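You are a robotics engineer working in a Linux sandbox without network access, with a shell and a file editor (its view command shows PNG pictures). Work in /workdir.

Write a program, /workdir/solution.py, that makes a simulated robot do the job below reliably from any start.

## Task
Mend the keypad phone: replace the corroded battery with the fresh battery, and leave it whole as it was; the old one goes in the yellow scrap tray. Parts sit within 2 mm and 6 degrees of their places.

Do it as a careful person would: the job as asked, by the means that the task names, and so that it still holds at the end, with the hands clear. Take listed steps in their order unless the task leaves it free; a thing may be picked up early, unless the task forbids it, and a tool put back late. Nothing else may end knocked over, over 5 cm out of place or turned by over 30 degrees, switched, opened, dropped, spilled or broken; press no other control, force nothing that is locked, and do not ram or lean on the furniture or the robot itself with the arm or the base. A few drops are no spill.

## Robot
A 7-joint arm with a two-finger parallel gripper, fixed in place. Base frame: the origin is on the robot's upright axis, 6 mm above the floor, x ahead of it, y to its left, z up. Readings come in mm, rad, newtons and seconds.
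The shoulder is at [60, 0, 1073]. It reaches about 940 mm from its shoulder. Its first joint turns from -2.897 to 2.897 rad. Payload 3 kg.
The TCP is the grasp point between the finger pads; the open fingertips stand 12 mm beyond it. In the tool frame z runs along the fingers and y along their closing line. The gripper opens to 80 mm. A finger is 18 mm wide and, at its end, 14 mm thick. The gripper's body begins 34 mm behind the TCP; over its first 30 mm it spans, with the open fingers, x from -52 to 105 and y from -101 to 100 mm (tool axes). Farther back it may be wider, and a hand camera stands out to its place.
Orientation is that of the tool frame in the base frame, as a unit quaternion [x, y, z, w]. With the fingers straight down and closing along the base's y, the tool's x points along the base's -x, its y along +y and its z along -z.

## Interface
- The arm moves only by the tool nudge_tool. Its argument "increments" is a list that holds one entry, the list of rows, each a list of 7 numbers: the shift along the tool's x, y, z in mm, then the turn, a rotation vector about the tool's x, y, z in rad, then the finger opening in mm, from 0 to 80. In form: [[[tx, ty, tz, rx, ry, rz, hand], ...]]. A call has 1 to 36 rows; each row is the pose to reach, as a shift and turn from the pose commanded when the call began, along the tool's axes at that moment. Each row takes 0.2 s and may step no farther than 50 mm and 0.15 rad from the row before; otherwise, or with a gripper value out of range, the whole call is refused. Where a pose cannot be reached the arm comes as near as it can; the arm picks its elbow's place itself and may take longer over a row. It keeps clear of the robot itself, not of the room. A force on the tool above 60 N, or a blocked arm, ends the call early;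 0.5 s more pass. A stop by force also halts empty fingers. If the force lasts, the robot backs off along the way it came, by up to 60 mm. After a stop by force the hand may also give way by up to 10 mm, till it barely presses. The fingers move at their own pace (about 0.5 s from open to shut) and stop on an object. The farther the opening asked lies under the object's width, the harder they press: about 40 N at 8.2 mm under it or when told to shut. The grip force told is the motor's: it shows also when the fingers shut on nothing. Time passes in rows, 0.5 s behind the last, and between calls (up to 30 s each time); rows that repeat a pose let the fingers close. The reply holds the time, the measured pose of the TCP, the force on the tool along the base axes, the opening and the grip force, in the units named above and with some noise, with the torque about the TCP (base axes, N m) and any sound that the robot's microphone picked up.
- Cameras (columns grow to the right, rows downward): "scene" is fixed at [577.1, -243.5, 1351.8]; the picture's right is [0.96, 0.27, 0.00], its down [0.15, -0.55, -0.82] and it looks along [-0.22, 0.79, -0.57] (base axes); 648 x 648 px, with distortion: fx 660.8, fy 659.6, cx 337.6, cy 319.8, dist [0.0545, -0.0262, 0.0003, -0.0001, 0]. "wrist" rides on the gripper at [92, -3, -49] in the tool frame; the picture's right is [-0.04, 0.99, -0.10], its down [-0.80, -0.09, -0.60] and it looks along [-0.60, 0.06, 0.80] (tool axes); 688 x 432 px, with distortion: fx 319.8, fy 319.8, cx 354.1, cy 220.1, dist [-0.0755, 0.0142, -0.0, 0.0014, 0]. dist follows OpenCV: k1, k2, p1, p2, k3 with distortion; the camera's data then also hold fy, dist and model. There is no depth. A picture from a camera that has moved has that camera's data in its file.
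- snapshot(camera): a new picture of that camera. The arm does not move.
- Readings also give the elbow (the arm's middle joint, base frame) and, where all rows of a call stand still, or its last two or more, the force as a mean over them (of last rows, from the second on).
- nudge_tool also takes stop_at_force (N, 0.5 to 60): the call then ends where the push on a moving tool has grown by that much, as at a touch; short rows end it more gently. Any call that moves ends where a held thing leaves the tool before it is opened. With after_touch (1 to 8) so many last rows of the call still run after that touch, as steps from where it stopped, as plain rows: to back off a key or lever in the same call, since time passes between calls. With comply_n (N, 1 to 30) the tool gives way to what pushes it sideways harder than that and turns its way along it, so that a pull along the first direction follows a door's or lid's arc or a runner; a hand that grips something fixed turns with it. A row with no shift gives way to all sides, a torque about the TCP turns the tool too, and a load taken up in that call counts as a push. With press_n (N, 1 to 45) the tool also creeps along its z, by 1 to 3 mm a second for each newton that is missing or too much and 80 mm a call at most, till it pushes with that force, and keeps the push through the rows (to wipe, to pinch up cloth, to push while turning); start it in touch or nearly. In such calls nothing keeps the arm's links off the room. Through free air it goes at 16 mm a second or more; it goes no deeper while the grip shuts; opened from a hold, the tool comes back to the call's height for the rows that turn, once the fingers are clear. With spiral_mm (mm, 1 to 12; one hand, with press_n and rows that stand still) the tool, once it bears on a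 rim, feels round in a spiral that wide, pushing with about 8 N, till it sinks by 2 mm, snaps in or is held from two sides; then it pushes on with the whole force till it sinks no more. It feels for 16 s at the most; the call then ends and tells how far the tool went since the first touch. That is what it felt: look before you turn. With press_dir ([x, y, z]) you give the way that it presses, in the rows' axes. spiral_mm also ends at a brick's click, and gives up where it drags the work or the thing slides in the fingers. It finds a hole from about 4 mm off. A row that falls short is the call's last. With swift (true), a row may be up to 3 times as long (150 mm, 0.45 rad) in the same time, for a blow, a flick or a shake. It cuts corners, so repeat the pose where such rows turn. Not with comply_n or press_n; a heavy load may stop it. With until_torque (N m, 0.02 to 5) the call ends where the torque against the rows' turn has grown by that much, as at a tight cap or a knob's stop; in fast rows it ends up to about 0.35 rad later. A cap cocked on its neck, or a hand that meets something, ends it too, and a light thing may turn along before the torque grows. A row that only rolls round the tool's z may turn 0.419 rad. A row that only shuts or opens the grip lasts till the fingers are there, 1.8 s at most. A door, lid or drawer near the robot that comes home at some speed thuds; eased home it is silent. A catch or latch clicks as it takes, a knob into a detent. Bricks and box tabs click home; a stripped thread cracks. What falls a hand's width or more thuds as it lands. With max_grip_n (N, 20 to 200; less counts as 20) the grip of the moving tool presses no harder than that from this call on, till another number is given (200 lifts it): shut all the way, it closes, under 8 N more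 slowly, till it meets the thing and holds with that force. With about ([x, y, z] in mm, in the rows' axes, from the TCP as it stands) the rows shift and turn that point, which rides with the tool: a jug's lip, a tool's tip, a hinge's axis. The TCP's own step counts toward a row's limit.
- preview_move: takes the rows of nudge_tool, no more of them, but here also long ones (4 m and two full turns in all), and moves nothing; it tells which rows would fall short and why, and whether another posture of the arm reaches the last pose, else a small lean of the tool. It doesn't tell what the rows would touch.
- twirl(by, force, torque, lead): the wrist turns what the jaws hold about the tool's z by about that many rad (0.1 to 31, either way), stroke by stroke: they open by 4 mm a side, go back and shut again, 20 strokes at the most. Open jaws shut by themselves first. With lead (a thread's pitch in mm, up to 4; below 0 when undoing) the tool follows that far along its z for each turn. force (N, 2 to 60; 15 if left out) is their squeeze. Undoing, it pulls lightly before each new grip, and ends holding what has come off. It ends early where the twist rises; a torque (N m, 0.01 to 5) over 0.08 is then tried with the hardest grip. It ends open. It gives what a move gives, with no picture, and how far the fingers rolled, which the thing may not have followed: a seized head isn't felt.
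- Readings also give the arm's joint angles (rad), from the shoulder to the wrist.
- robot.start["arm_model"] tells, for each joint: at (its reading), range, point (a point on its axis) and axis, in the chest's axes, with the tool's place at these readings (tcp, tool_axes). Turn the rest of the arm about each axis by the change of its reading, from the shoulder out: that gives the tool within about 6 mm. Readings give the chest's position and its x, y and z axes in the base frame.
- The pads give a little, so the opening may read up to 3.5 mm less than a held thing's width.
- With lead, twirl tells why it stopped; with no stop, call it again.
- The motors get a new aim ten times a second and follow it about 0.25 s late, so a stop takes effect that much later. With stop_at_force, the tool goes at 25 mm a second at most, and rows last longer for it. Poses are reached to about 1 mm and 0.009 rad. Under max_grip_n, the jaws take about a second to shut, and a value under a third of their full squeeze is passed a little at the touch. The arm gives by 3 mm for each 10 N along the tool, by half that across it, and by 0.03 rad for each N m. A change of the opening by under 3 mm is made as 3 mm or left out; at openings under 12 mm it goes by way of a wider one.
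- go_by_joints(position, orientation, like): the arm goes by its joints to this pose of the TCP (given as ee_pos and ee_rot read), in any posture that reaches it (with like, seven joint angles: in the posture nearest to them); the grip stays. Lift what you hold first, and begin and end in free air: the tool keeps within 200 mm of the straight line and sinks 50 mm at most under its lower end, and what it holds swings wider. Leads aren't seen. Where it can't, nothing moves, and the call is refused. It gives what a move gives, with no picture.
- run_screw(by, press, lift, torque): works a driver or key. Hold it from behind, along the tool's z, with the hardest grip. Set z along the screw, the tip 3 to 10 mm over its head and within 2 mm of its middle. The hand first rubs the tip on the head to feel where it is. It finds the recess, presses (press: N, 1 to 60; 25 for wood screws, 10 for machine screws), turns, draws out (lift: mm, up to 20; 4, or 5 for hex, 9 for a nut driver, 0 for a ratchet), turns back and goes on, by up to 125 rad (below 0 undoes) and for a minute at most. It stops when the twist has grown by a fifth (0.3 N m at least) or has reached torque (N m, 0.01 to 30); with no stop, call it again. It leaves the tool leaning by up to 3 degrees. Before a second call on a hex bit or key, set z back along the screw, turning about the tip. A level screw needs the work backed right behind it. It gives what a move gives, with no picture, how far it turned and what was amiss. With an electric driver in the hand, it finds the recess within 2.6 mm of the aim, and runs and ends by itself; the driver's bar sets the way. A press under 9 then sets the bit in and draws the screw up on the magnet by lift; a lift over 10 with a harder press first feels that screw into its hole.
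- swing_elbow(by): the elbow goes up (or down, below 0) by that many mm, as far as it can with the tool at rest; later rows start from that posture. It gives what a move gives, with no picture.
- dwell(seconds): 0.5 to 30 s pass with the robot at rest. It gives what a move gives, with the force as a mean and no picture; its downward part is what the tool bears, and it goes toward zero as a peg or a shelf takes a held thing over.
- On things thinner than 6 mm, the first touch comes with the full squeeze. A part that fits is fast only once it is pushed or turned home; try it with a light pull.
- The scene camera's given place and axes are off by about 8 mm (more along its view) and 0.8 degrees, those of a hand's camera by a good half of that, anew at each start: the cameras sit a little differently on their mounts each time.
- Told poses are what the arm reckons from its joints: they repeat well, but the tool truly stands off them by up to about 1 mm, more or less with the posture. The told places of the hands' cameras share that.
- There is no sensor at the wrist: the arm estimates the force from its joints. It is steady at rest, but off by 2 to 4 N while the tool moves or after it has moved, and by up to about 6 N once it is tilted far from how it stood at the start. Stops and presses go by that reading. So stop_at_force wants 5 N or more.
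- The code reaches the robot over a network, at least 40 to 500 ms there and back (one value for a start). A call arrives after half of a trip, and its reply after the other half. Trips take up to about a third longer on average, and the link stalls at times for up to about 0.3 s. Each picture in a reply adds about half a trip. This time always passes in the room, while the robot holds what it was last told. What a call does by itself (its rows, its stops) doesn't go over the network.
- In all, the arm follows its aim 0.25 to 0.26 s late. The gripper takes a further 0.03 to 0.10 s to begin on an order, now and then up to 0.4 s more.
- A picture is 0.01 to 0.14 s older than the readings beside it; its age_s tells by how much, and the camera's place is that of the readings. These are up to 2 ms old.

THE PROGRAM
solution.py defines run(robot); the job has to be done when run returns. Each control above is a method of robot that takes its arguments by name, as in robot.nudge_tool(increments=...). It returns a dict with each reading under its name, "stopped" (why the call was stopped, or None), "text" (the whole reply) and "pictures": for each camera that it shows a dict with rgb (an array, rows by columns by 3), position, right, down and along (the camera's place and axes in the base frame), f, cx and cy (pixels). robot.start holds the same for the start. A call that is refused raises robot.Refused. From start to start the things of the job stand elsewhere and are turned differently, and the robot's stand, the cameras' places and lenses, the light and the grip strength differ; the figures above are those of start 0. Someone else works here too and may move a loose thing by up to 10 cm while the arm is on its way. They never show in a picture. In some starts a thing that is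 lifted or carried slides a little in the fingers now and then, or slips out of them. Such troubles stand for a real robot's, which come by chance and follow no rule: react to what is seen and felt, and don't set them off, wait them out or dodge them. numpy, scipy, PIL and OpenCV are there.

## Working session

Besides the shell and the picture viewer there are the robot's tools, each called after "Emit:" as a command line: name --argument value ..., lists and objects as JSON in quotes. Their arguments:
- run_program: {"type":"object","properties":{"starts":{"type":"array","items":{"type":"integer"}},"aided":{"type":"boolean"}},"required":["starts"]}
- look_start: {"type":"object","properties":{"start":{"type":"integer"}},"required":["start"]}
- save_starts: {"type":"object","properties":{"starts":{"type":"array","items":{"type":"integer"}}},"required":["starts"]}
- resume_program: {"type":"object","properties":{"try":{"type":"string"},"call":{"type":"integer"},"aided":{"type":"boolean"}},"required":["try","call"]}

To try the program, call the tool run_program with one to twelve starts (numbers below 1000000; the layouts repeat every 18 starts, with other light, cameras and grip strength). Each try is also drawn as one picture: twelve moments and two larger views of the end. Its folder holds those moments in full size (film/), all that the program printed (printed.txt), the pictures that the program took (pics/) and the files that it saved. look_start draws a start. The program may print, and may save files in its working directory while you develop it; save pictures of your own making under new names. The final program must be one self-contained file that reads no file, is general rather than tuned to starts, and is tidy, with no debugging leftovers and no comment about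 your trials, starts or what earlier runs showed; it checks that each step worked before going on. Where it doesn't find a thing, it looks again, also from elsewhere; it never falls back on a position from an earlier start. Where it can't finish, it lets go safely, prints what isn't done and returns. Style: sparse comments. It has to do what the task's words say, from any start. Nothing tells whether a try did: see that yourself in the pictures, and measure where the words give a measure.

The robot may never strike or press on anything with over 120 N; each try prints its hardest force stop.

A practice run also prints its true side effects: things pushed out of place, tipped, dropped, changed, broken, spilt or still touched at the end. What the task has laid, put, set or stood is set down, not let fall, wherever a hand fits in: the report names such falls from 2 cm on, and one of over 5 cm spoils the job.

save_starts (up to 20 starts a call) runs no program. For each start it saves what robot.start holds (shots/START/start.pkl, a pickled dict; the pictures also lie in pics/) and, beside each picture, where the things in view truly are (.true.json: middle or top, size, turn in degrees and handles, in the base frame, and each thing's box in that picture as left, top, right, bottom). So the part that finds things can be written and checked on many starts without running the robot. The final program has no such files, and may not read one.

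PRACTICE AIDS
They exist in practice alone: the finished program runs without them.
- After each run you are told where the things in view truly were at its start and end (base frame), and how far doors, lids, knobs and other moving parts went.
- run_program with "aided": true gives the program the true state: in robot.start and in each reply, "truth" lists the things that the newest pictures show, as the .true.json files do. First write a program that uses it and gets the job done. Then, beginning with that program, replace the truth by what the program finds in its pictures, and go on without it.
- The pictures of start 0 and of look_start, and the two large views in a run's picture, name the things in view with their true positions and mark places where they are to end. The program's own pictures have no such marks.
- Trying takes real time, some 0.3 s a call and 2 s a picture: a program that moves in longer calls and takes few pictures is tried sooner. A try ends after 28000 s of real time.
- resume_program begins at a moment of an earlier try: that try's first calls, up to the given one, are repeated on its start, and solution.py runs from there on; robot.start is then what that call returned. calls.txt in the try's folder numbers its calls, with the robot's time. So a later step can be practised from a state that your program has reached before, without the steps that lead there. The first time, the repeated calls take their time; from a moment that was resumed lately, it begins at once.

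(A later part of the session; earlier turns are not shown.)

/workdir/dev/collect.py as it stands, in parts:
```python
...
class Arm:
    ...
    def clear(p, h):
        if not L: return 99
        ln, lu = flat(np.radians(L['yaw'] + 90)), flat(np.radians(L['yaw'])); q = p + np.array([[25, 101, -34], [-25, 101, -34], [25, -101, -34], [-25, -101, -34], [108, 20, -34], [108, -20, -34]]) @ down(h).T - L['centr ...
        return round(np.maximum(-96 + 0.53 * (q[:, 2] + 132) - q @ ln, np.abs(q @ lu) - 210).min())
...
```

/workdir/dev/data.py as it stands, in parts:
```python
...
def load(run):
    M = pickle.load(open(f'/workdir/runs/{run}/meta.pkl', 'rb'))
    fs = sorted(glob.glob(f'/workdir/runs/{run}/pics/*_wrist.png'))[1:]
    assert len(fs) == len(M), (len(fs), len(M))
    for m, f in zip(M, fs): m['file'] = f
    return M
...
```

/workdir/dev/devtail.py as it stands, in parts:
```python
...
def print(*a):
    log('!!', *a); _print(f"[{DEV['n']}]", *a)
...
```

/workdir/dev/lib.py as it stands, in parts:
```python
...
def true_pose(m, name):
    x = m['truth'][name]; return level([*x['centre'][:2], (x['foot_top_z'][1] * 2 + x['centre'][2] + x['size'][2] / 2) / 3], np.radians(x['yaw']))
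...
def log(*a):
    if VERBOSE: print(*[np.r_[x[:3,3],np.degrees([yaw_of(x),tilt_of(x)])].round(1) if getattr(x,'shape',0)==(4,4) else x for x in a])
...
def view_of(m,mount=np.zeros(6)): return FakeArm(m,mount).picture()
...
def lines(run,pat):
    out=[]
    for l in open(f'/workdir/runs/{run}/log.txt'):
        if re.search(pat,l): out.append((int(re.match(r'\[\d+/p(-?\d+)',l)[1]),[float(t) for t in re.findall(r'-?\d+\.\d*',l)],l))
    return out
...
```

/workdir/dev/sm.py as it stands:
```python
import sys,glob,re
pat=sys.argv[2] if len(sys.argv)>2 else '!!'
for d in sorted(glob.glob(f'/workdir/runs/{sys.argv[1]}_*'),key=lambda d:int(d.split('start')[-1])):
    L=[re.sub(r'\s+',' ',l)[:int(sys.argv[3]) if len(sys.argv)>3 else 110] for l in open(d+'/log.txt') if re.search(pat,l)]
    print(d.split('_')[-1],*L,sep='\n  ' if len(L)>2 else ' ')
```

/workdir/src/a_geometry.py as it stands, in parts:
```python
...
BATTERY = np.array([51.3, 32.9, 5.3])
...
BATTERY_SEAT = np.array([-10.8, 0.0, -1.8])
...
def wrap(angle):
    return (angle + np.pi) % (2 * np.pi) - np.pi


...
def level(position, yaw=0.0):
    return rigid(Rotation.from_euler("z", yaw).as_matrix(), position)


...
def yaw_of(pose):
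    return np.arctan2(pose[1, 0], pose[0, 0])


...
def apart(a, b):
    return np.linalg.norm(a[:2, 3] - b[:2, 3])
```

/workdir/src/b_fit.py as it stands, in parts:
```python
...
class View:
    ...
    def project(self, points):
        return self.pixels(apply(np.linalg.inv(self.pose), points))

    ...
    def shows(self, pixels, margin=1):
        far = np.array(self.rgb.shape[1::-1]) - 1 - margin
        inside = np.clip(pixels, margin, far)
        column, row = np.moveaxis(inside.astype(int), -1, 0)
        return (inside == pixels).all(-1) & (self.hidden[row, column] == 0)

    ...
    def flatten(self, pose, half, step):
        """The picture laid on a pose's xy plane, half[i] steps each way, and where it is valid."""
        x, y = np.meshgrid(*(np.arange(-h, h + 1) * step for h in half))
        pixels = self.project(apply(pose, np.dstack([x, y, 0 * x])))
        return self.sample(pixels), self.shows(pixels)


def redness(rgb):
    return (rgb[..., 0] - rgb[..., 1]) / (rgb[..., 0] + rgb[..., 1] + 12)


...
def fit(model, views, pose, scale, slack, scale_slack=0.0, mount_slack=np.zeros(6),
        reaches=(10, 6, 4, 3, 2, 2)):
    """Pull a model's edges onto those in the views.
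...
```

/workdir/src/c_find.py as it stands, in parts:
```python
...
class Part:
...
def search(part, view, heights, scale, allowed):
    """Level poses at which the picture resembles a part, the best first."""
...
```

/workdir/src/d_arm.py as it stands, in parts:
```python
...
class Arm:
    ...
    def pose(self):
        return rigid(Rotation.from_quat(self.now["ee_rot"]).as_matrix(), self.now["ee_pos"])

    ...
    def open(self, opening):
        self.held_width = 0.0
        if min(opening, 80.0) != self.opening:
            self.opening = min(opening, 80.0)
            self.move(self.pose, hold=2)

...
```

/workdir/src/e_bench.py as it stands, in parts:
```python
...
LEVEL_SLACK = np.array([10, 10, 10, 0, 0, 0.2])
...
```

View /workdir/pics/m.png

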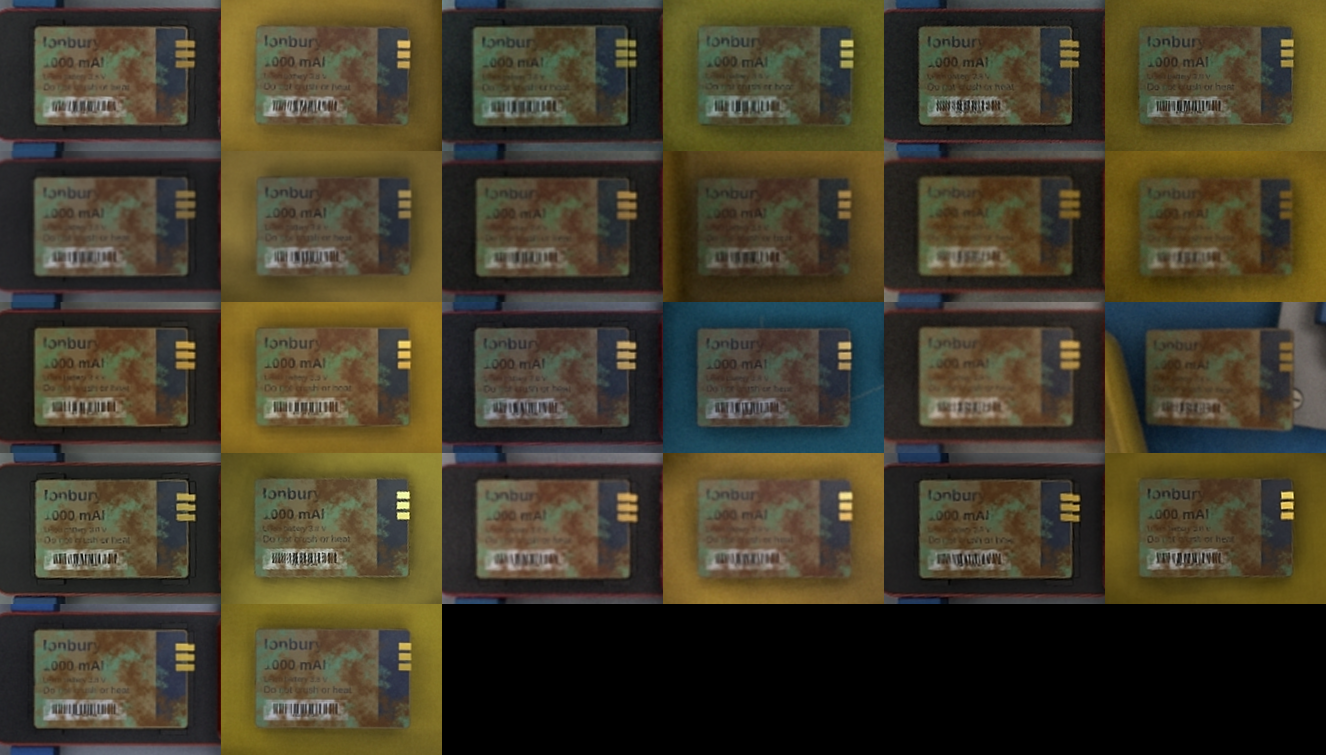

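```bash
cd /workdir/dev && cat > t9.py <<'E'
from lib import *
import lib, pickle, os, sys
lib.VERBOSE=False
C=pickle.load(open('calib.pkl','rb'))
def hues(rgb):
    r,g,b=np.moveaxis(np.log(rgb+12),-1,0)
    return np.stack([2*(r-g),(r+g)/2-b],-1)
def hues3(rgb):
    r,g,b=np.moveaxis(np.log(rgb+12),-1,0)
    return np.stack([2*(r-g),(r+g)/2-b,(r+g)/4],-1)
def hues1(rgb):
    return redness(rgb)
def hp(rgb):
    h=hues3(rgb); return h
T=dict(sqrt=np.sqrt,hues=hues,hues3=hues3,red=hues1)
cands=[]
lib.log=lambda *a: cands.append(a[2:]) if 'cand' in a[0] else None
for run,idx in (('021_start8',range(20,34)),('019_start7',range(20,28)),('021_start4',range(21,29))):
    M=load(run); pose,s,mount=C[run]
    L=lines(run,'old in bay'); v=view_of(M[L[0][0]],mount)
    seen=fit(corroded_edges,[v],pose@level(BATTERY_SEAT*s),s,LEVEL_SLACK/5)
    table=pose[2,3]-31*s
    for k in idx:
        m=M[k]; w=view_of(m,mount); tp=true_pose(m,'corroded battery')
        vis=w.shows(w.project(tp[:3,3]),20)
        row=f'{run} {k} vis={int(vis)} d={np.linalg.norm(tp[:3,3]-w.eye):.0f}'
        for name,t in T.items():
            p=Part('old',BATTERY,corroded_edges,t,t(v.flatten(seen.pose,(25,15),s)[0]))
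            cands.clear(); search(p,w,table+np.array([8,20,32]),s,lambda p:True)
            tr=max([c[0] for c in cands if apart(c[1],tp)<14 and abs(wrap(yaw_of(c[1])-yaw_of(tp)))<.3],default=0); fa=max([c[0] for c in cands if apart(c[1],tp)>=14],default=0)
            row+=f' | {name} {tr:.2f}/{fa:.2f}'
        print(row)
E
python3 t9.py
```

```text
021_start8 20 vis=1 d=234 | sqrt 0.72/0.64 | hues 0.91/0.58 | hues3 0.89/0.56 | red 0.90/0.62
021_start8 21 vis=1 d=234 | sqrt 0.00/0.62 | hues 0.68/0.60 | hues3 0.58/0.56 | red 0.73/0.65
021_start8 22 vis=1 d=344 | sqrt 0.00/0.64 | hues 0.72/0.59 | hues3 0.64/0.56 | red 0.74/0.63
021_start8 23 vis=1 d=346 | sqrt 0.00/0.66 | hues 0.00/0.00 | hues3 0.00/0.00 | red 0.00/0.00
021_start8 24 vis=0 d=348 | sqrt 0.00/0.63 | hues 0.00/0.00 | hues3 0.00/0.00 | red 0.00/0.62
021_start8 25 vis=1 d=332 | sqrt 0.68/0.66 | hues 0.81/0.60 | hues3 0.78/0.58 | red 0.82/0.65
021_start8 26 vis=1 d=180 | sqrt 0.68/0.64 | hues 0.85/0.57 | hues3 0.81/0.00 | red 0.84/0.59
021_start8 27 vis=1 d=130 | sqrt 0.65/0.61 | hues 0.92/0.61 | hues3 0.88/0.58 | red 0.92/0.66
021_start8 28 vis=1 d=127 | sqrt 0.00/0.61 | hues 0.66/0.60 | hues3 0.58/0.00 | red 0.70/0.65
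021_start8 29 vis=1 d=129 | sqrt 0.00/0.61 | hues 0.64/0.60 | hues3 0.58/0.55 | red 0.69/0.65
021_start8 30 vis=1 d=236 | sqrt 0.68/0.63 | hues 0.91/0.60 | hues3 0.88/0.55 | red 0.91/0.62
021_start8 31 vis=1 d=182 | sqrt 0.00/0.59 | hues 0.82/0.61 | hues3 0.77/0.58 | red 0.85/0.65
021_start8 32 vis=1 d=344 | sqrt 0.00/0.65 | hues 0.73/0.60 | hues3 0.68/0.56 | red 0.75/0.63
021_start8 33 vis=1 d=347 | sqrt 0.00/0.63 | hues 0.00/0.00 | hues3 0.00/0.00 | red 0.00/0.00
019_start7 20 vis=1 d=96 | sqrt 0.00/0.62 | hues 0.00/0.59 | hues3 0.00/0.56 | red 0.00/0.62
019_start7 21 vis=1 d=96 | sqrt 0.00/0.63 | hues 0.00/0.60 | hues3 0.00/0.60 | red 0.00/0.60
019_start7 22 vis=1 d=96 | sqrt 0.00/0.63 | hues 0.00/0.58 | hues3 0.00/0.58 | red 0.00/0.60
019_start7 23 vis=1 d=210 | sqrt 0.00/0.57 | hues 0.00/0.56 | hues3 0.00/0.00 | red 0.00/0.60
019_start7 24 vis=1 d=189 | sqrt 0.90/0.56 | hues 0.89/0.60 | hues3 0.89/0.57 | red 0.87/0.62
019_start7 25 vis=1 d=138 | sqrt 0.89/0.58 | hues 0.86/0.60 | hues3 0.86/0.58 | red 0.85/0.62
019_start7 26 vis=1 d=133 | sqrt 0.79/0.59 | hues 0.86/0.60 | hues3 0.85/0.56 | red 0.86/0.62
019_start7 27 vis=1 d=127 | sqrt 0.81/0.59 | hues 0.82/0.61 | hues3 0.81/0.57 | red 0.81/0.64
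021_start4 21 vis=1 d=243 | sqrt 0.93/0.62 | hues 0.94/0.59 | hues3 0.94/0.57 | red 0.94/0.57
021_start4 22 vis=1 d=186 | sqrt 0.94/0.62 | hues 0.95/0.63 | hues3 0.95/0.59 | red 0.95/0.66
021_start4 23 vis=1 d=142 | sqrt 0.87/0.61 | hues 0.96/0.00 | hues3 0.95/0.00 | red 0.96/0.00
021_start4 24 vis=1 d=143 | sqrt 0.76/0.63 | hues 0.95/0.57 | hues3 0.92/0.56 | red 0.95/0.60
021_start4 25 vis=1 d=367 | sqrt 0.82/0.65 | hues 0.79/0.58 | hues3 0.79/0.59 | red 0.85/0.73
021_start4 26 vis=1 d=184 | sqrt 0.90/0.62 | hues 0.96/0.58 | hues3 0.95/0.57 | red 0.95/0.67
021_start4 27 vis=1 d=137 | sqrt 0.86/0.62 | hues 0.96/0.62 | hues3 0.96/0.55 | red 0.96/0.64
021_start4 28 vis=1 d=128 | sqrt 0.87/0.61 | hues 0.97/0.61 | hues3 0.96/0.58 | red 0.96/0.62
```

```bash
cd /workdir/dev && python3 sm.py 021 'pushed|push \[|snap|spiral|off seat \[ ?-?[01]\.' 100 | head -150; grep -v cand ../runs/021_start17/log.txt | sed -n '/fit_fresh/,/close_phone/p' | cut -c1-120
```

```text
start1
  [44/p11] heard snap 
  [47/p11] push [-1.47 -0.58 13.93] [-0.29 0.12 1.2 ] [-0.79 -0.43 -5.55] 
  [66/p12] heard snap 
  [68/p12] push [-1.15 -2.88 14.3 ] [-0. -0. 1.3] [-0.09 -0.2 -5.81] 
  [106/p19] heard snap 
start2
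  [139/p31] push [-2.34 2.56 10.22] [-0.01 -0.14 0. ] [-0.26 0.32 -4.1 ] 
  [140/p31] pushed [-0.24 -0.01 -0.12 0.11 0.14 0.2 ] [0.5 0.5 3.3] 
  [150/p35] off seat [-0.28 0.22 -0.45 0. 0. -0.25] 
  [207/p42] push [-1.33 1.37 31.56] [-0.22 -0.05 0.3 ] [ -2.32 2.2 -17.6 ] 
  [208/p42] pushed [-0.2 -0.14 -0.91 -0.09 0.03 0.02] [0.6 1.1 6.7] 
  [218/p46] off seat [-0.23 0.4 1.07 0. 0. 0.06] 
  [237/p46] push [-2.12 1.84 34.69] [ 0.05 -0.22 0.7 ] [ -4.79 3.27 -24. ] 
  [293/p51] push [-3.64 2.89 32.1 ] [ 0.12 -0.15 0.4 ] [ -3.7 1.95 -19.2 ] 
  [294/p51] pushed [-0.18 -0.31 -0.91 0.15 0.05 0.2 ] [-0.7 0.7 5. ] 
  [304/p55] off seat [-0.03 -0.03 1.02 0. 0. -0.65] 
  [323/p55] push [-2.71 2. 35.87] [ 0.48 -0.11 0.8 ] [ -4.96 1.14 -24. ] 
  [377/p60] push [-3.45 1.87 30.32] [-0.55 -0.44 0.4 ] [ -2.54 2.63 -19.2 ] 
  [378/p60] pushed [-0.27 -0.16 -1.09 0.25 -0.14 0.22] [0.7 0.1 2.7] 
  [388/p64] off seat [ 0.1 0.34 1.33 0. 0. -0.15] 
  [449/p69] push [-4.29 0.99 36.46] [ 0.2 -0.23 0.7 ] [ -5.03 2.36 -22.4 ] 
  [450/p69] pushed [-0.01 -0.29 -1.34 -0.04 -0.1 0.15] [-3.4 1.2 5.2] 
  [460/p73] off seat [-0.07 0.43 1.33 0. 0. -0.09] 
  [479/p73] push [-2.34 1.55 35.48] [0.15 0.13 0.8 ] [ -4.58 2.67 -24. ] 
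  [525/p78] push [-2.54 1.51 29.55] [-0.14 0.01 0.5 ] [ -4.11 2.38 -19.2 ] 
  [526/p78] pushed [-0.09 -0.27 -1.05 0.04 -0.08 0.04] [-2.8 1.4 3. ] 
  [536/p82] off seat [ 0.08 0.53 1.07 0. 0. -0.02] 
  [550/p82] push [-3.15 2.84 23.1 ] [0. 0. 0.5] [ -3.41 2.36 -16. ] 
  [599/p87] push [-2.82 1.39 28.21] [-0.02 -0.14 0.3 ] [ -2.28 1.84 -16. ] 
  [600/p87] pushed [ 0.01 0.1 -0.95 0.07 -0.16 -0.12] [1.3 0.2 3.8] 
  [610/p91] off seat [-0.06 0.42 1.26 0. 0. 0.13] 
  [626/p91] push [-1.54 1.22 27.53] [-0.03 0.36 0.6 ] [ -4.24 2.33 -19.2 ] 
  [681/p96] push [-2.62 1.17 33.99] [ 0.48 -0.25 1. ] [ -5.24 1.58 -24. ] 
  [682/p96] pushed [ 0.07 -0.33 -1.24 0.14 0.2 -0.11] [-0.3 -0.5 2.4] 
  [692/p100] off seat [-0.14 0.63 1.3 0. 0. 0.41] 
  [708/p100] push [-4.05 2.75 30.15] [-0.08 -0.06 0.5 ] [ -3.26 2.83 -19.2 ] 
  [752/p105] push [-4.5 2.31 28.85] [ 0. -0. 0.4] [ -4.61 1.4 -19.2 ] 
  [753/p105] pushed [-0.21 -0.3 -0.92 0.03 -0.11 -0.38] [-1.6 -0.1 2.8] 
  [763/p109] off seat [0.11 0.41 1.32 0. 0. 0.45] 
  [782/p109] push [-1.69 2. 35.2 ] [0.22 0.05 0.6 ] [ -4.84 2.29 -24. ] 
  [828/p114] push [-2.71 1.38 30.33] [-0.14 0.01 0.3 ] [ -3.49 2.27 -17.6 ] 
  [829/p114] pushed [-0.43 -0.27 -0.99 0.06 0.03 -0.48] [-1.1 0. 4.6] 
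start3
  [132/p31] push [ 0.53 -4.07 10.76] [0.07 0.21 0.2 ] [-0.05 -0.3 -2.9 ] 
  [133/p31] pushed [ 0.02 -0.59 -1.66 0.07 0.15 -0.29] [ 1.2 -1.1 4.6] 
  [135/p31] spiral [-0.75 -1.38 -2.96 -0.37 0.58 -0.33] [-1.1 1.9 0.9] 
  [145/p35] off seat [-0.09 0.19 0.5 0. 0. -0.68] 
  [192/p42] push [ 0.01 -1. 11.89] [-0.13 -0.99 0.6 ] [ 0. 0. -4.8] 
  [193/p42] pushed [-0.16 -0.64 -1. -0.01 0.08 0.08] [ 0.5 -1.4 6.1] 
  [203/p46] off seat [-0.47 0.27 1.42 0. 0. -0.09] 
  [212/p46] heard snap 
  [212/p46] push [-1.1 -4.81 12.8 ] [0.28 0.01 1.4 ] [ 0.22 -0.55 -8. ] 
start4
  [147/p35] push [ 0.05 -1.15 9.77] [-0.21 -0.07 1.4 ] [-0.06 -0.03 -4.18] 
  [148/p35] pushed [ 0.09 -0.29 -0.28 0.02 0.02 -0.01] [1.1 1.5 4.1] 
  [158/p39] off seat [-0.25 0.67 0.41 0. 0. -0.05] 
  [210/p46] heard snap 
  [210/p46] push [-0.05 -3.48 11.98] [0.32 0.5 1.3 ] [-0.23 0.14 -4.8 ] 
  [211/p46] pushed [ 0.03 0.25 0.21 -0.02 -0.21 -0.05] [-0.2 0.1 5.6] 
  [221/p50] off seat [-0.1 0.36 0.29 0. 0. -0.13] 
start5
  [135/p32] push [ 1.24 -1.47 9.62] [-0.11 -0.43 1.3 ] [ 0.64 -0.15 -4.58] 
  [136/p32] pushed [ 0.46 -0.32 -0.22 0.16 0.04 0.01] [1.7 0.7 3.6] 
  [146/p36] off seat [-0.02 0.33 0.58 0. 0. -0.15] 
  [192/p43] push [-0.13 -0.59 3.19] [-0. -0. -0.] [0. 0. 0.] 
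  [193/p43] pushed [ 0.36 -0.09 -0.61 0.04 -0.03 0.01] [-0.27 -0.57 3.23] 
  [203/p47] off seat [ 0.25 0.42 1.42 0. 0. -0.01] 
  [215/p47] heard snap 
  [215/p47] push [-1.03 -4.37 20.15] [0.12 0.29 1.3 ] [ -0.44 -1.37 -12.8 ] 
start6
  [163/p36] push [-0.75 -1.01 9.56] [0.03 0.22 0.3 ] [-0.08 -1.3 -5.65] 
  [164/p36] pushed [ 0.41 -0.04 -0.44 0.12 0.57 0.02] [ 0.3 -0.4 -1.1] 
  [174/p40] off seat [-0.01 0.52 1.51 0. 0. -0.1 ] 
  [233/p51] heard snap 
  [233/p51] push [-0.85 -2.6 6.84] [0.14 0.01 1.2 ] [ 0.16 -0.15 -3.2 ] 
  [234/p51] pushed [ 0.36 0.02 0.22 -0.12 0. 0.14] [ 1.3 -0.4 2.7] 
  [244/p55] off seat [-0.03 0.29 0.4 0. 0. -0.41] 
start8
start9
  [136/p31] push [-0.87 -3.73 10.19] [-0.02 -0.14 0.4 ] [-0.13 -0.67 -4.32] 
  [137/p31] pushed [-0.7 -0.26 0.04 0. 0.25 -0.02] [-0.1 -1. 3.8] 
  [147/p35] off seat [-0.65 -0.07 0.04 0. 0. 0.04] 
  [199/p42] heard snap 
  [199/p42] push [-0.62 -4.06 25.81] [ 0.36 -0.18 1.5 ] [ -0.32 -1.27 -11.2 ] 
  [200/p42] pushed [ 0.31 -0.26 0.22 0.19 0.2 0.07] [-0.7 1.4 5.2] 
  [210/p46] off seat [-0.05 0.12 0.13 0. 0. 0.04] 
start10
  [132/p31] push [-0.85 -0.51 9.88] [-0.14 -0.14 -0.04] [-0.85 -0.64 -4.04] 
  [133/p31] pushed [ 0.14 -0.2 -0.53 0.02 -0. 0.29] [-1.8 -0.2 2.5] 
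  [143/p35] off seat [-0.12 0.25 0.58 0. 0. -0.16] 
  [190/p42] push [-1.08 -2.63 28.55] [-0.08 0.07 0.6 ] [ -1.57 -3.35 -12.8 ] 
  [191/p42] pushed [-0.43 -0.15 -1. 0.31 -0.06 0.07] [-0.8 -1.9 6.1] 
  [201/p46] off seat [ 0.01 0.06 1.59 0. 0. -0.12] 
  [215/p46] push [-1.14 -3.73 31.11] [ 0.42 -0. 0.8 ] [ -2.38 -3.44 -16. ] 
  [267/p51] heard snap 
  [267/p51] push [ 0.04 -2.76 32.58] [0.14 0.69 2.3 ] [ -1.57 -3.37 -16. ] 
  [268/p51] pushed [-0.15 0.53 0.76 0.49 0.1 -0.1 ] [1.7 1.2 3.9] 
  [278/p55] off seat [ 0.4 -0.22 0.36 0. 0. -0.04] 
start14
  [138/p31] push [-1.41 -3.74 10.83] [-0.1 -0.2 0.1] [-0.06 -0.36 -4.72] 
  [139/p31] pushed [ 0.24 -0.16 -0.21 -0.14 -0.04 0.32] [ 0.5 -0.7 3.2] 
  [149/p35] off seat [-0.23 0.29 0.15 0. 0. -0.37] 
  [202/p42] heard snap 
  [202/p42] push [-1.45 -2.34 12.67] [0.07 0.07 1.4 ] [-0.24 -0.89 -6.4 ] 
  [203/p42] pushed [ 0.07 0.17 0.08 0.03 0.21 -0.11] [-0.8 -0.9 3.7] 
  [213/p46] off seat [-0.26 -0.16 0.28 0. 0. 0.01] 
start16
start17
  [172/p38] push [-2.3 -2.73 10.43] [-0.87 0.27 1.81] [-0.54 -1.26 -5.39] 
  [173/p38] pushed [ 0.12 0.48 -0.41 -0.01 0.06 -0.18] [-0.8 -1.8 4.2] 
  [183/p42] off seat [ -0.19 -0.47 0.47 0. 0. 178.18] 
  [219/p46] push [-0.94 -3.85 10.75] [-0.05 -0.35 0.9 ] [-0.06 -0.56 -5.58] 
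  [220/p46] pushed [ 0.32 -0.38 -0.35 -0. -0.25 0.24] [ 0.8 -0.1 1.3] 
  [230/p50] off seat [ 0.16 0.36 0.53 0. 0. -0.46] 
  [282/p57] heard snap 
  [282/p57] push [-0.85 -2.14 20.31] [0.34 0.1 1.2 ] [-1.05 -1.73 -9.6 ] 
  [283/p57] pushed [ 0.53 -0.09 0.15 0.05 -0.25 -0.1 ] [-1.7 -2.6 7.3] 
  [293/p61] off seat [-0.01 0.16 -0.26 0. 0. -0.29] 
[94/p24] == fit_fresh_battery 131.5
[96/p25]    match fresh battery 1 [254.4 744.3 759.7 132.6   0. ] 1.0 0.99
[102/p27]    match fresh battery 3 [254.3 744.4 759.7 132.6   0. ] 0.91 0.99
[102/p27] located fresh battery [254.3 744.4 759.7 132.6   0. ] ('truth', [0.3, -0.6, 0.7], 133.0, 0)
[102/p27]    off seat [-172.98   21.83   -8.26    0.      0.    171.72]
[102/p27] grasp fresh battery [-90.   0.] 4.0 27.73 30.95
[104/p28]    match fresh battery 1 [254.  744.2 759.3 132.6   0. ] 0.96 0.9
[108/p28]    touch [-0.02  0.63  0.06] [-1.01 -0.69  0.13]
[116/p28] grip 47.8 49.1 30.0
[117/p29]    head [0. 0. 0. 0. 0. 0.] 0.0
[117/p29]    (dev in hand) [ 0.1  -0.01 -0.42 -0.16 -0.19  0.01] 0.96
[119/p29] !! Trouble: the part slipped out of the fingers.
[120/p29] == fit_fresh_battery 179.7
[123/p30]    match fresh battery 1 [277.4 644.  736.8 -42.6   3.7] 0.97 0.92
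[127/p32]    match fresh battery 3 [277.4 643.5 736.  -42.5   3.7] 0.38 0.38
[127/p32]    match fresh battery 1 [269.2 654.  740.7 138.    6.5] 0.72 0.9
[131/p34]    match fresh battery 3 [270.  656.6 744.3 136.1   6.5] 0.5 0.94
[131/p34] located fresh battery [270.  656.6 744.3 136.1   6.5] ('truth', [-8.0, 5.6, 0.3], -44.0, 0)
[131/p34]    off seat [-104.51  -35.35  -23.7    -5.84   -8.15  175.09]
[131/p34] grasp fresh battery [180.  20.] 1.22 15.33 9.59
[133/p35]    match fresh battery 1 [270.4 656.7 744.5 136.4   6.5] 0.54 0.94
[137/p35]    touch [-0.27  0.18  1.66] [-0.55  0.05 -0.5 ]
[145/p35] grip 30.2 31.5 29.7
[146/p36]    head [0. 0. 0. 0. 0. 0.] 0.0
[146/p36]    (dev in hand) [-0.46  0.35 -0.25  0.26  0.14  1.93] 0.4
[150/p37]    in hand [-11.75  -0.04  -0.12   0.27  11.68   1.52] 0.49
[150/p37]    head [ 0.09  0.22 -0.45  0.    0.    0.04] 0.99
[159/p38]    in hand [ 1.38  0.15  0.85  0.08 -2.34  0.3 ] 0.67
[159/p38]    head [-0.14  0.41  0.36  0.    0.    0.03] 0.99
[168/p38]    lowered [ 0.93  0.13 -2.25  0.11 -0.01 -0.2 ] [ 0.  -1.4  2.9]
[172/p38] push [-2.3  -2.73 10.43] [-0.87  0.27  1.81] [-0.54 -1.26 -5.39]
[173/p38]    pushed [ 0.12  0.48 -0.41 -0.01  0.06 -0.18] [-0.8 -1.8  4.2]
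[174/p39]    head [ 0.11 -0.07 -0.24  0.    0.   -0.03] 0.98
[174/p39]    (dev in hand) [-1.5  -0.13  0.4   0.01 -0.03 -0.12] 0.5
[176/p39] == fit_fresh_battery 261.7
[179/p40]    match fresh battery 1 [372.6 616.7 767.8 139.5   0. ] 1.0 0.99
[183/p42]    match fresh battery 3 [372.7 616.7 768.4 139.2   0. ] 0.94 0.98
[183/p42] located fresh battery [372.7 616.7 768.4 139.2   0. ] ('truth', [-0.3, -0.3, -0.6], 139.0, 2)
[183/p42]    off seat [ -0.19  -0.47   0.47   0.     0.   178.18]
[183/p42] grasp fresh battery [180.   0.] 0.0 21.29 29.5
[185/p43]    match fresh battery 1 [372.7 616.8 768.4 139.3   2.6] 0.87 0.9
[189/p43]    touch [-0.08 -0.6  -0.18] [-0.13 -2.29 -0.54]
[197/p43] grip 30.4 31.5 30.0
[198/p44]    head [-0.  0.  0.  0.  0.  0.] 0.0
[198/p44]    (dev in hand) [-0.43  0.27 -0.7  -0.07 -0.41  0.49] 0.69
[201/p45]    in hand [ 0.47  0.17 -0.21 -0.18 -0.93  0.64] 0.85
[201/p45]    head [ 0.14 -0.35 -0.66  0.    0.   -0.09] 0.99
[210/p46]    in hand [-0.59 -0.08 -0.11 -0.17  1.17  0.02] 0.93
[210/p46]    head [ 0.03 -0.14 -0.34  0.    0.   -0.01] 0.98
[215/p46]    lowered [ 0.37 -0.03 -1.16  0.07 -0.39  0.28] [0.8 0.  0.8]
[219/p46] push [-0.94 -3.85 10.75] [-0.05 -0.35  0.9 ] [-0.06 -0.56 -5.58]
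[220/p46]    pushed [ 0.32 -0.38 -0.35 -0.   -0.25  0.24] [ 0.8 -0.1  1.3]
[221/p47]    head [-0.15 -0.11  0.25  0.    0.   -0.09] 0.98
[221/p47]    (dev in hand) [ 0.37 -0.26  0.51 -0.19  1.08  0.52] 0.97
[223/p47] == fit_fresh_battery 328.1
[226/p48]    match fresh battery 1 [373.4 616.6 767.8 -40.5   0. ] 0.99 0.99
[230/p50]    match fresh battery 3 [373.3 616.6 767.4 -40.5   0. ] 0.95 0.97
[230/p50] located fresh battery [373.3 616.6 767.4 -40.5   0. ] ('truth', [0.3, -0.4, -0.6], -40.0, 0)
[230/p50]    off seat [ 0.16  0.36  0.53  0.    0.   -0.46]
[234/p50]    touch [-0.37  0.27 -0.2 ] [-0.5  -1.08  1.01]
[235/p50] == close_phone 345.2
```

```bash
cd /workdir/dev && cat ../runs/021_start*/moves.txt | grep -o 'g [0-9.]* .*$' | cut -d' ' -f3- | sed 's/[0-9.]\+/N/g' | sort | uniq -c | sort -rn | head -20; grep -h 'stop_at' ../runs/021_start4/moves.txt | cut -c1-260 | head -30
```

```text
   2861  
    139  stopped in row N: the force on the tool changed by as much as was asked; the commanded pose now lies on the row's line, as far along as the tool got
     13 pop 
     10 snap 
      4  stopped in row N: the held thing left the tool; the commanded pose is now the measured one
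      1 snap stopped in row N: the force on the tool changed by as much as was asked; the commanded pose now lies on the row's line, as far along as the tool got
      1 pop, pop 
      1  stopped in row N: the force on the tool passed its limit at N N (the readings are from after the stop); the commanded pose is now the measured one
      1  stopped in row N: it sank and bears again, or is held from two sides; the commanded pose is now the measured one
[24] t30.9 n3 [-0.186, 0.362, 2.362, -0.009, -0.001, 0.005, 0.0] {'stop_at_force': 8} -> [319.6, 649.3, 783.3] F [0.76, 0.43, 0.58] w 0.0 g 23.6  
[25] t33.4 n12 [0.005, -0.062, 14.0, 0.0, -0.0, 0.0, 0.0] {'stop_at_force': 7} -> [319.6, 649.3, 776.9] F [0.8, -1.0, 0.9] w 0.0 g 24.0  stopped in row 9: the force on the tool changed by as much as was asked; the commanded pose now lies on the row's line, as 
[28] t37.9 n7 [0.617, -0.178, 11.434, 0.004, 0.0, -0.003, 57.753] {'stop_at_force': 8} -> [320.3, 649.0, 771.0] F [0.7, -0.6, -0.7] w 57.7 g 0.0  
[42] t54.4 n10 [-0.495, -0.064, 32.866, -0.0, -0.0, -0.0, 0.0] {'stop_at_force': 8} -> [245.6, 570.8, 752.2] F [1.4, -0.1, 0.7] w 44.9 g 39.7  
[43] t56.6 n11 [0.004, 0.082, 13.0, 0.0, 0.0, 0.0, 0.0] {'stop_at_force': 7} -> [245.6, 571.2, 747.6] F [1.3, -0.8, 0.0] w 44.9 g 39.9  stopped in row 8: the force on the tool changed by as much as was asked; the commanded pose now lies on the row's line, as f
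[62] t79.3 n3 [-0.149, -0.164, 3.983, 0.001, 0.002, -0.002, 0.0] {'stop_at_force': 8} -> [322.6, 645.9, 781.4] F [0.52, 0.74, 0.69] w 0.3 g 0.0  
[63] t81.8 n12 [-0.058, 0.083, 14.0, 0.0, -0.0, -0.0, 0.0] {'stop_at_force': 7} -> [322.7, 646.1, 775.1] F [1.6, 0.3, -0.8] w 0.3 g 0.6  stopped in row 10: the force on the tool changed by as much as was asked; the commanded pose now lies on the row's line, as
[66] t86.4 n7 [-0.125, -0.169, 10.25, -0.006, -0.004, -0.002, 44.582] {'stop_at_force': 8} -> [322.7, 645.9, 770.9] F [0.1, -0.7, 0.5] w 44.1 g 0.0  
[81] t103.1 n9 [-0.167, -0.843, 29.362, 0.003, 0.003, 0.002, 0.0] {'stop_at_force': 8} -> [444.5, 494.9, 755.8] F [0.2, -0.2, 0.0] w 31.3 g 39.2  
[82] t104.9 n11 [-0.1, -0.047, 13.0, -0.0, -0.0, -0.0, 0.0] {'stop_at_force': 7} -> [444.2, 495.1, 750.8] F [0.7, 0.1, 0.5] w 31.3 g 39.5  stopped in row 6: the force on the tool changed by as much as was asked; the commanded pose now lies on the row's line, a
[113] t148.4 n5 [-0.082, 0.316, 12.96, 0.001, -0.003, -0.007, 0.0] {'stop_at_force': 8} -> [182.6, 770.3, 772.8] F [-0.32, 0.01, -0.26] w 0.0 g 34.3  
[114] t151.0 n12 [0.074, 0.029, 14.0, 0.0, -0.0, -0.0, 0.0] {'stop_at_force': 7} -> [182.3, 770.5, 766.0] F [0.6, -0.3, 0.4] w 0.0 g 34.3  stopped in row 10: the force on the tool changed by as much as was asked; the commanded pose now lies on the row's line, 
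[117] t155.3 n7 [0.141, 0.205, 10.348, -0.002, 0.005, 0.001, 44.582] {'stop_at_force': 8} -> [181.7, 769.9, 761.0] F [0.8, -0.1, 0.3] w 44.4 g 0.0  
[144] t182.8 n5 [0.239, -0.032, 3.682, 0.0, -0.009, 0.0, 0.0] {'stop_at_force': 7} -> [323.1, 646.6, 771.8] F [0.3, -0.74, 2.69] w 31.3 g 39.6  
[161] t201.9 n3 [0.3, -0.569, 3.799, -0.0, 0.004, 0.001, 0.0] {'stop_at_force': 8} -> [323.0, 646.1, 780.6] F [-0.24, 0.21, -0.67] w 0.3 g 0.1  
[162] t204.1 n12 [-0.031, -0.078, 14.0, -0.0, 0.0, -0.0, 0.0] {'stop_at_force': 7} -> [323.1, 646.2, 774.9] F [0.1, -0.9, 1.5] w 0.3 g 0.0  stopped in row 8: the force on the tool changed by as much as was asked; the commanded pose now lies on the row's line, 
[176] t220.2 n8 [-0.345, 0.246, 26.016, -0.004, 0.006, 0.003, 0.0] {'stop_at_force': 8} -> [246.3, 570.6, 759.0] F [-0.26, -0.13, 0.36] w 0.0 g 0.1  
[177] t222.6 n12 [-0.021, -0.052, 14.0, 0.0, -0.0, 0.0, 0.0] {'stop_at_force': 7} -> [247.1, 571.3, 752.6] F [-0.2, -0.5, 1.5] w 0.0 g 0.1  stopped in row 9: the force on the tool passed its limit at 84 N (the readings are from after the stop); the commanded p
[180] t227.2 n7 [-0.527, 0.526, 11.036, 0.004, -0.001, -0.006, 57.753] {'stop_at_force': 8} -> [246.3, 571.2, 747.7] F [0.0, 0.7, 0.3] w 57.7 g 0.1  
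[207] t255.3 n10 [-0.063, 0.442, 10.79, 0.005, 0.004, -0.002, 0.0] {'stop_at_force': 7} -> [320.1, 649.6, 772.1] F [-1.53, 0.45, 1.6] w 44.9 g 39.4  
[224] t274.9 n3 [0.41, -0.492, 2.399, 0.002, -0.001, -0.003, 0.0] {'stop_at_force': 8} -> [319.6, 649.4, 783.6] F [0.22, 0.99, -0.18] w 0.0 g 34.8  
[225] t277.4 n12 [0.036, 0.016, 14.0, -0.0, 0.0, -0.0, 0.0] {'stop_at_force': 7} -> [319.7, 649.3, 776.7] F [0.2, -0.2, 0.6] w 0.0 g 34.6  stopped in row 10: the force on the tool changed by as much as was asked; the commanded pose now lies on the row's line, 
```

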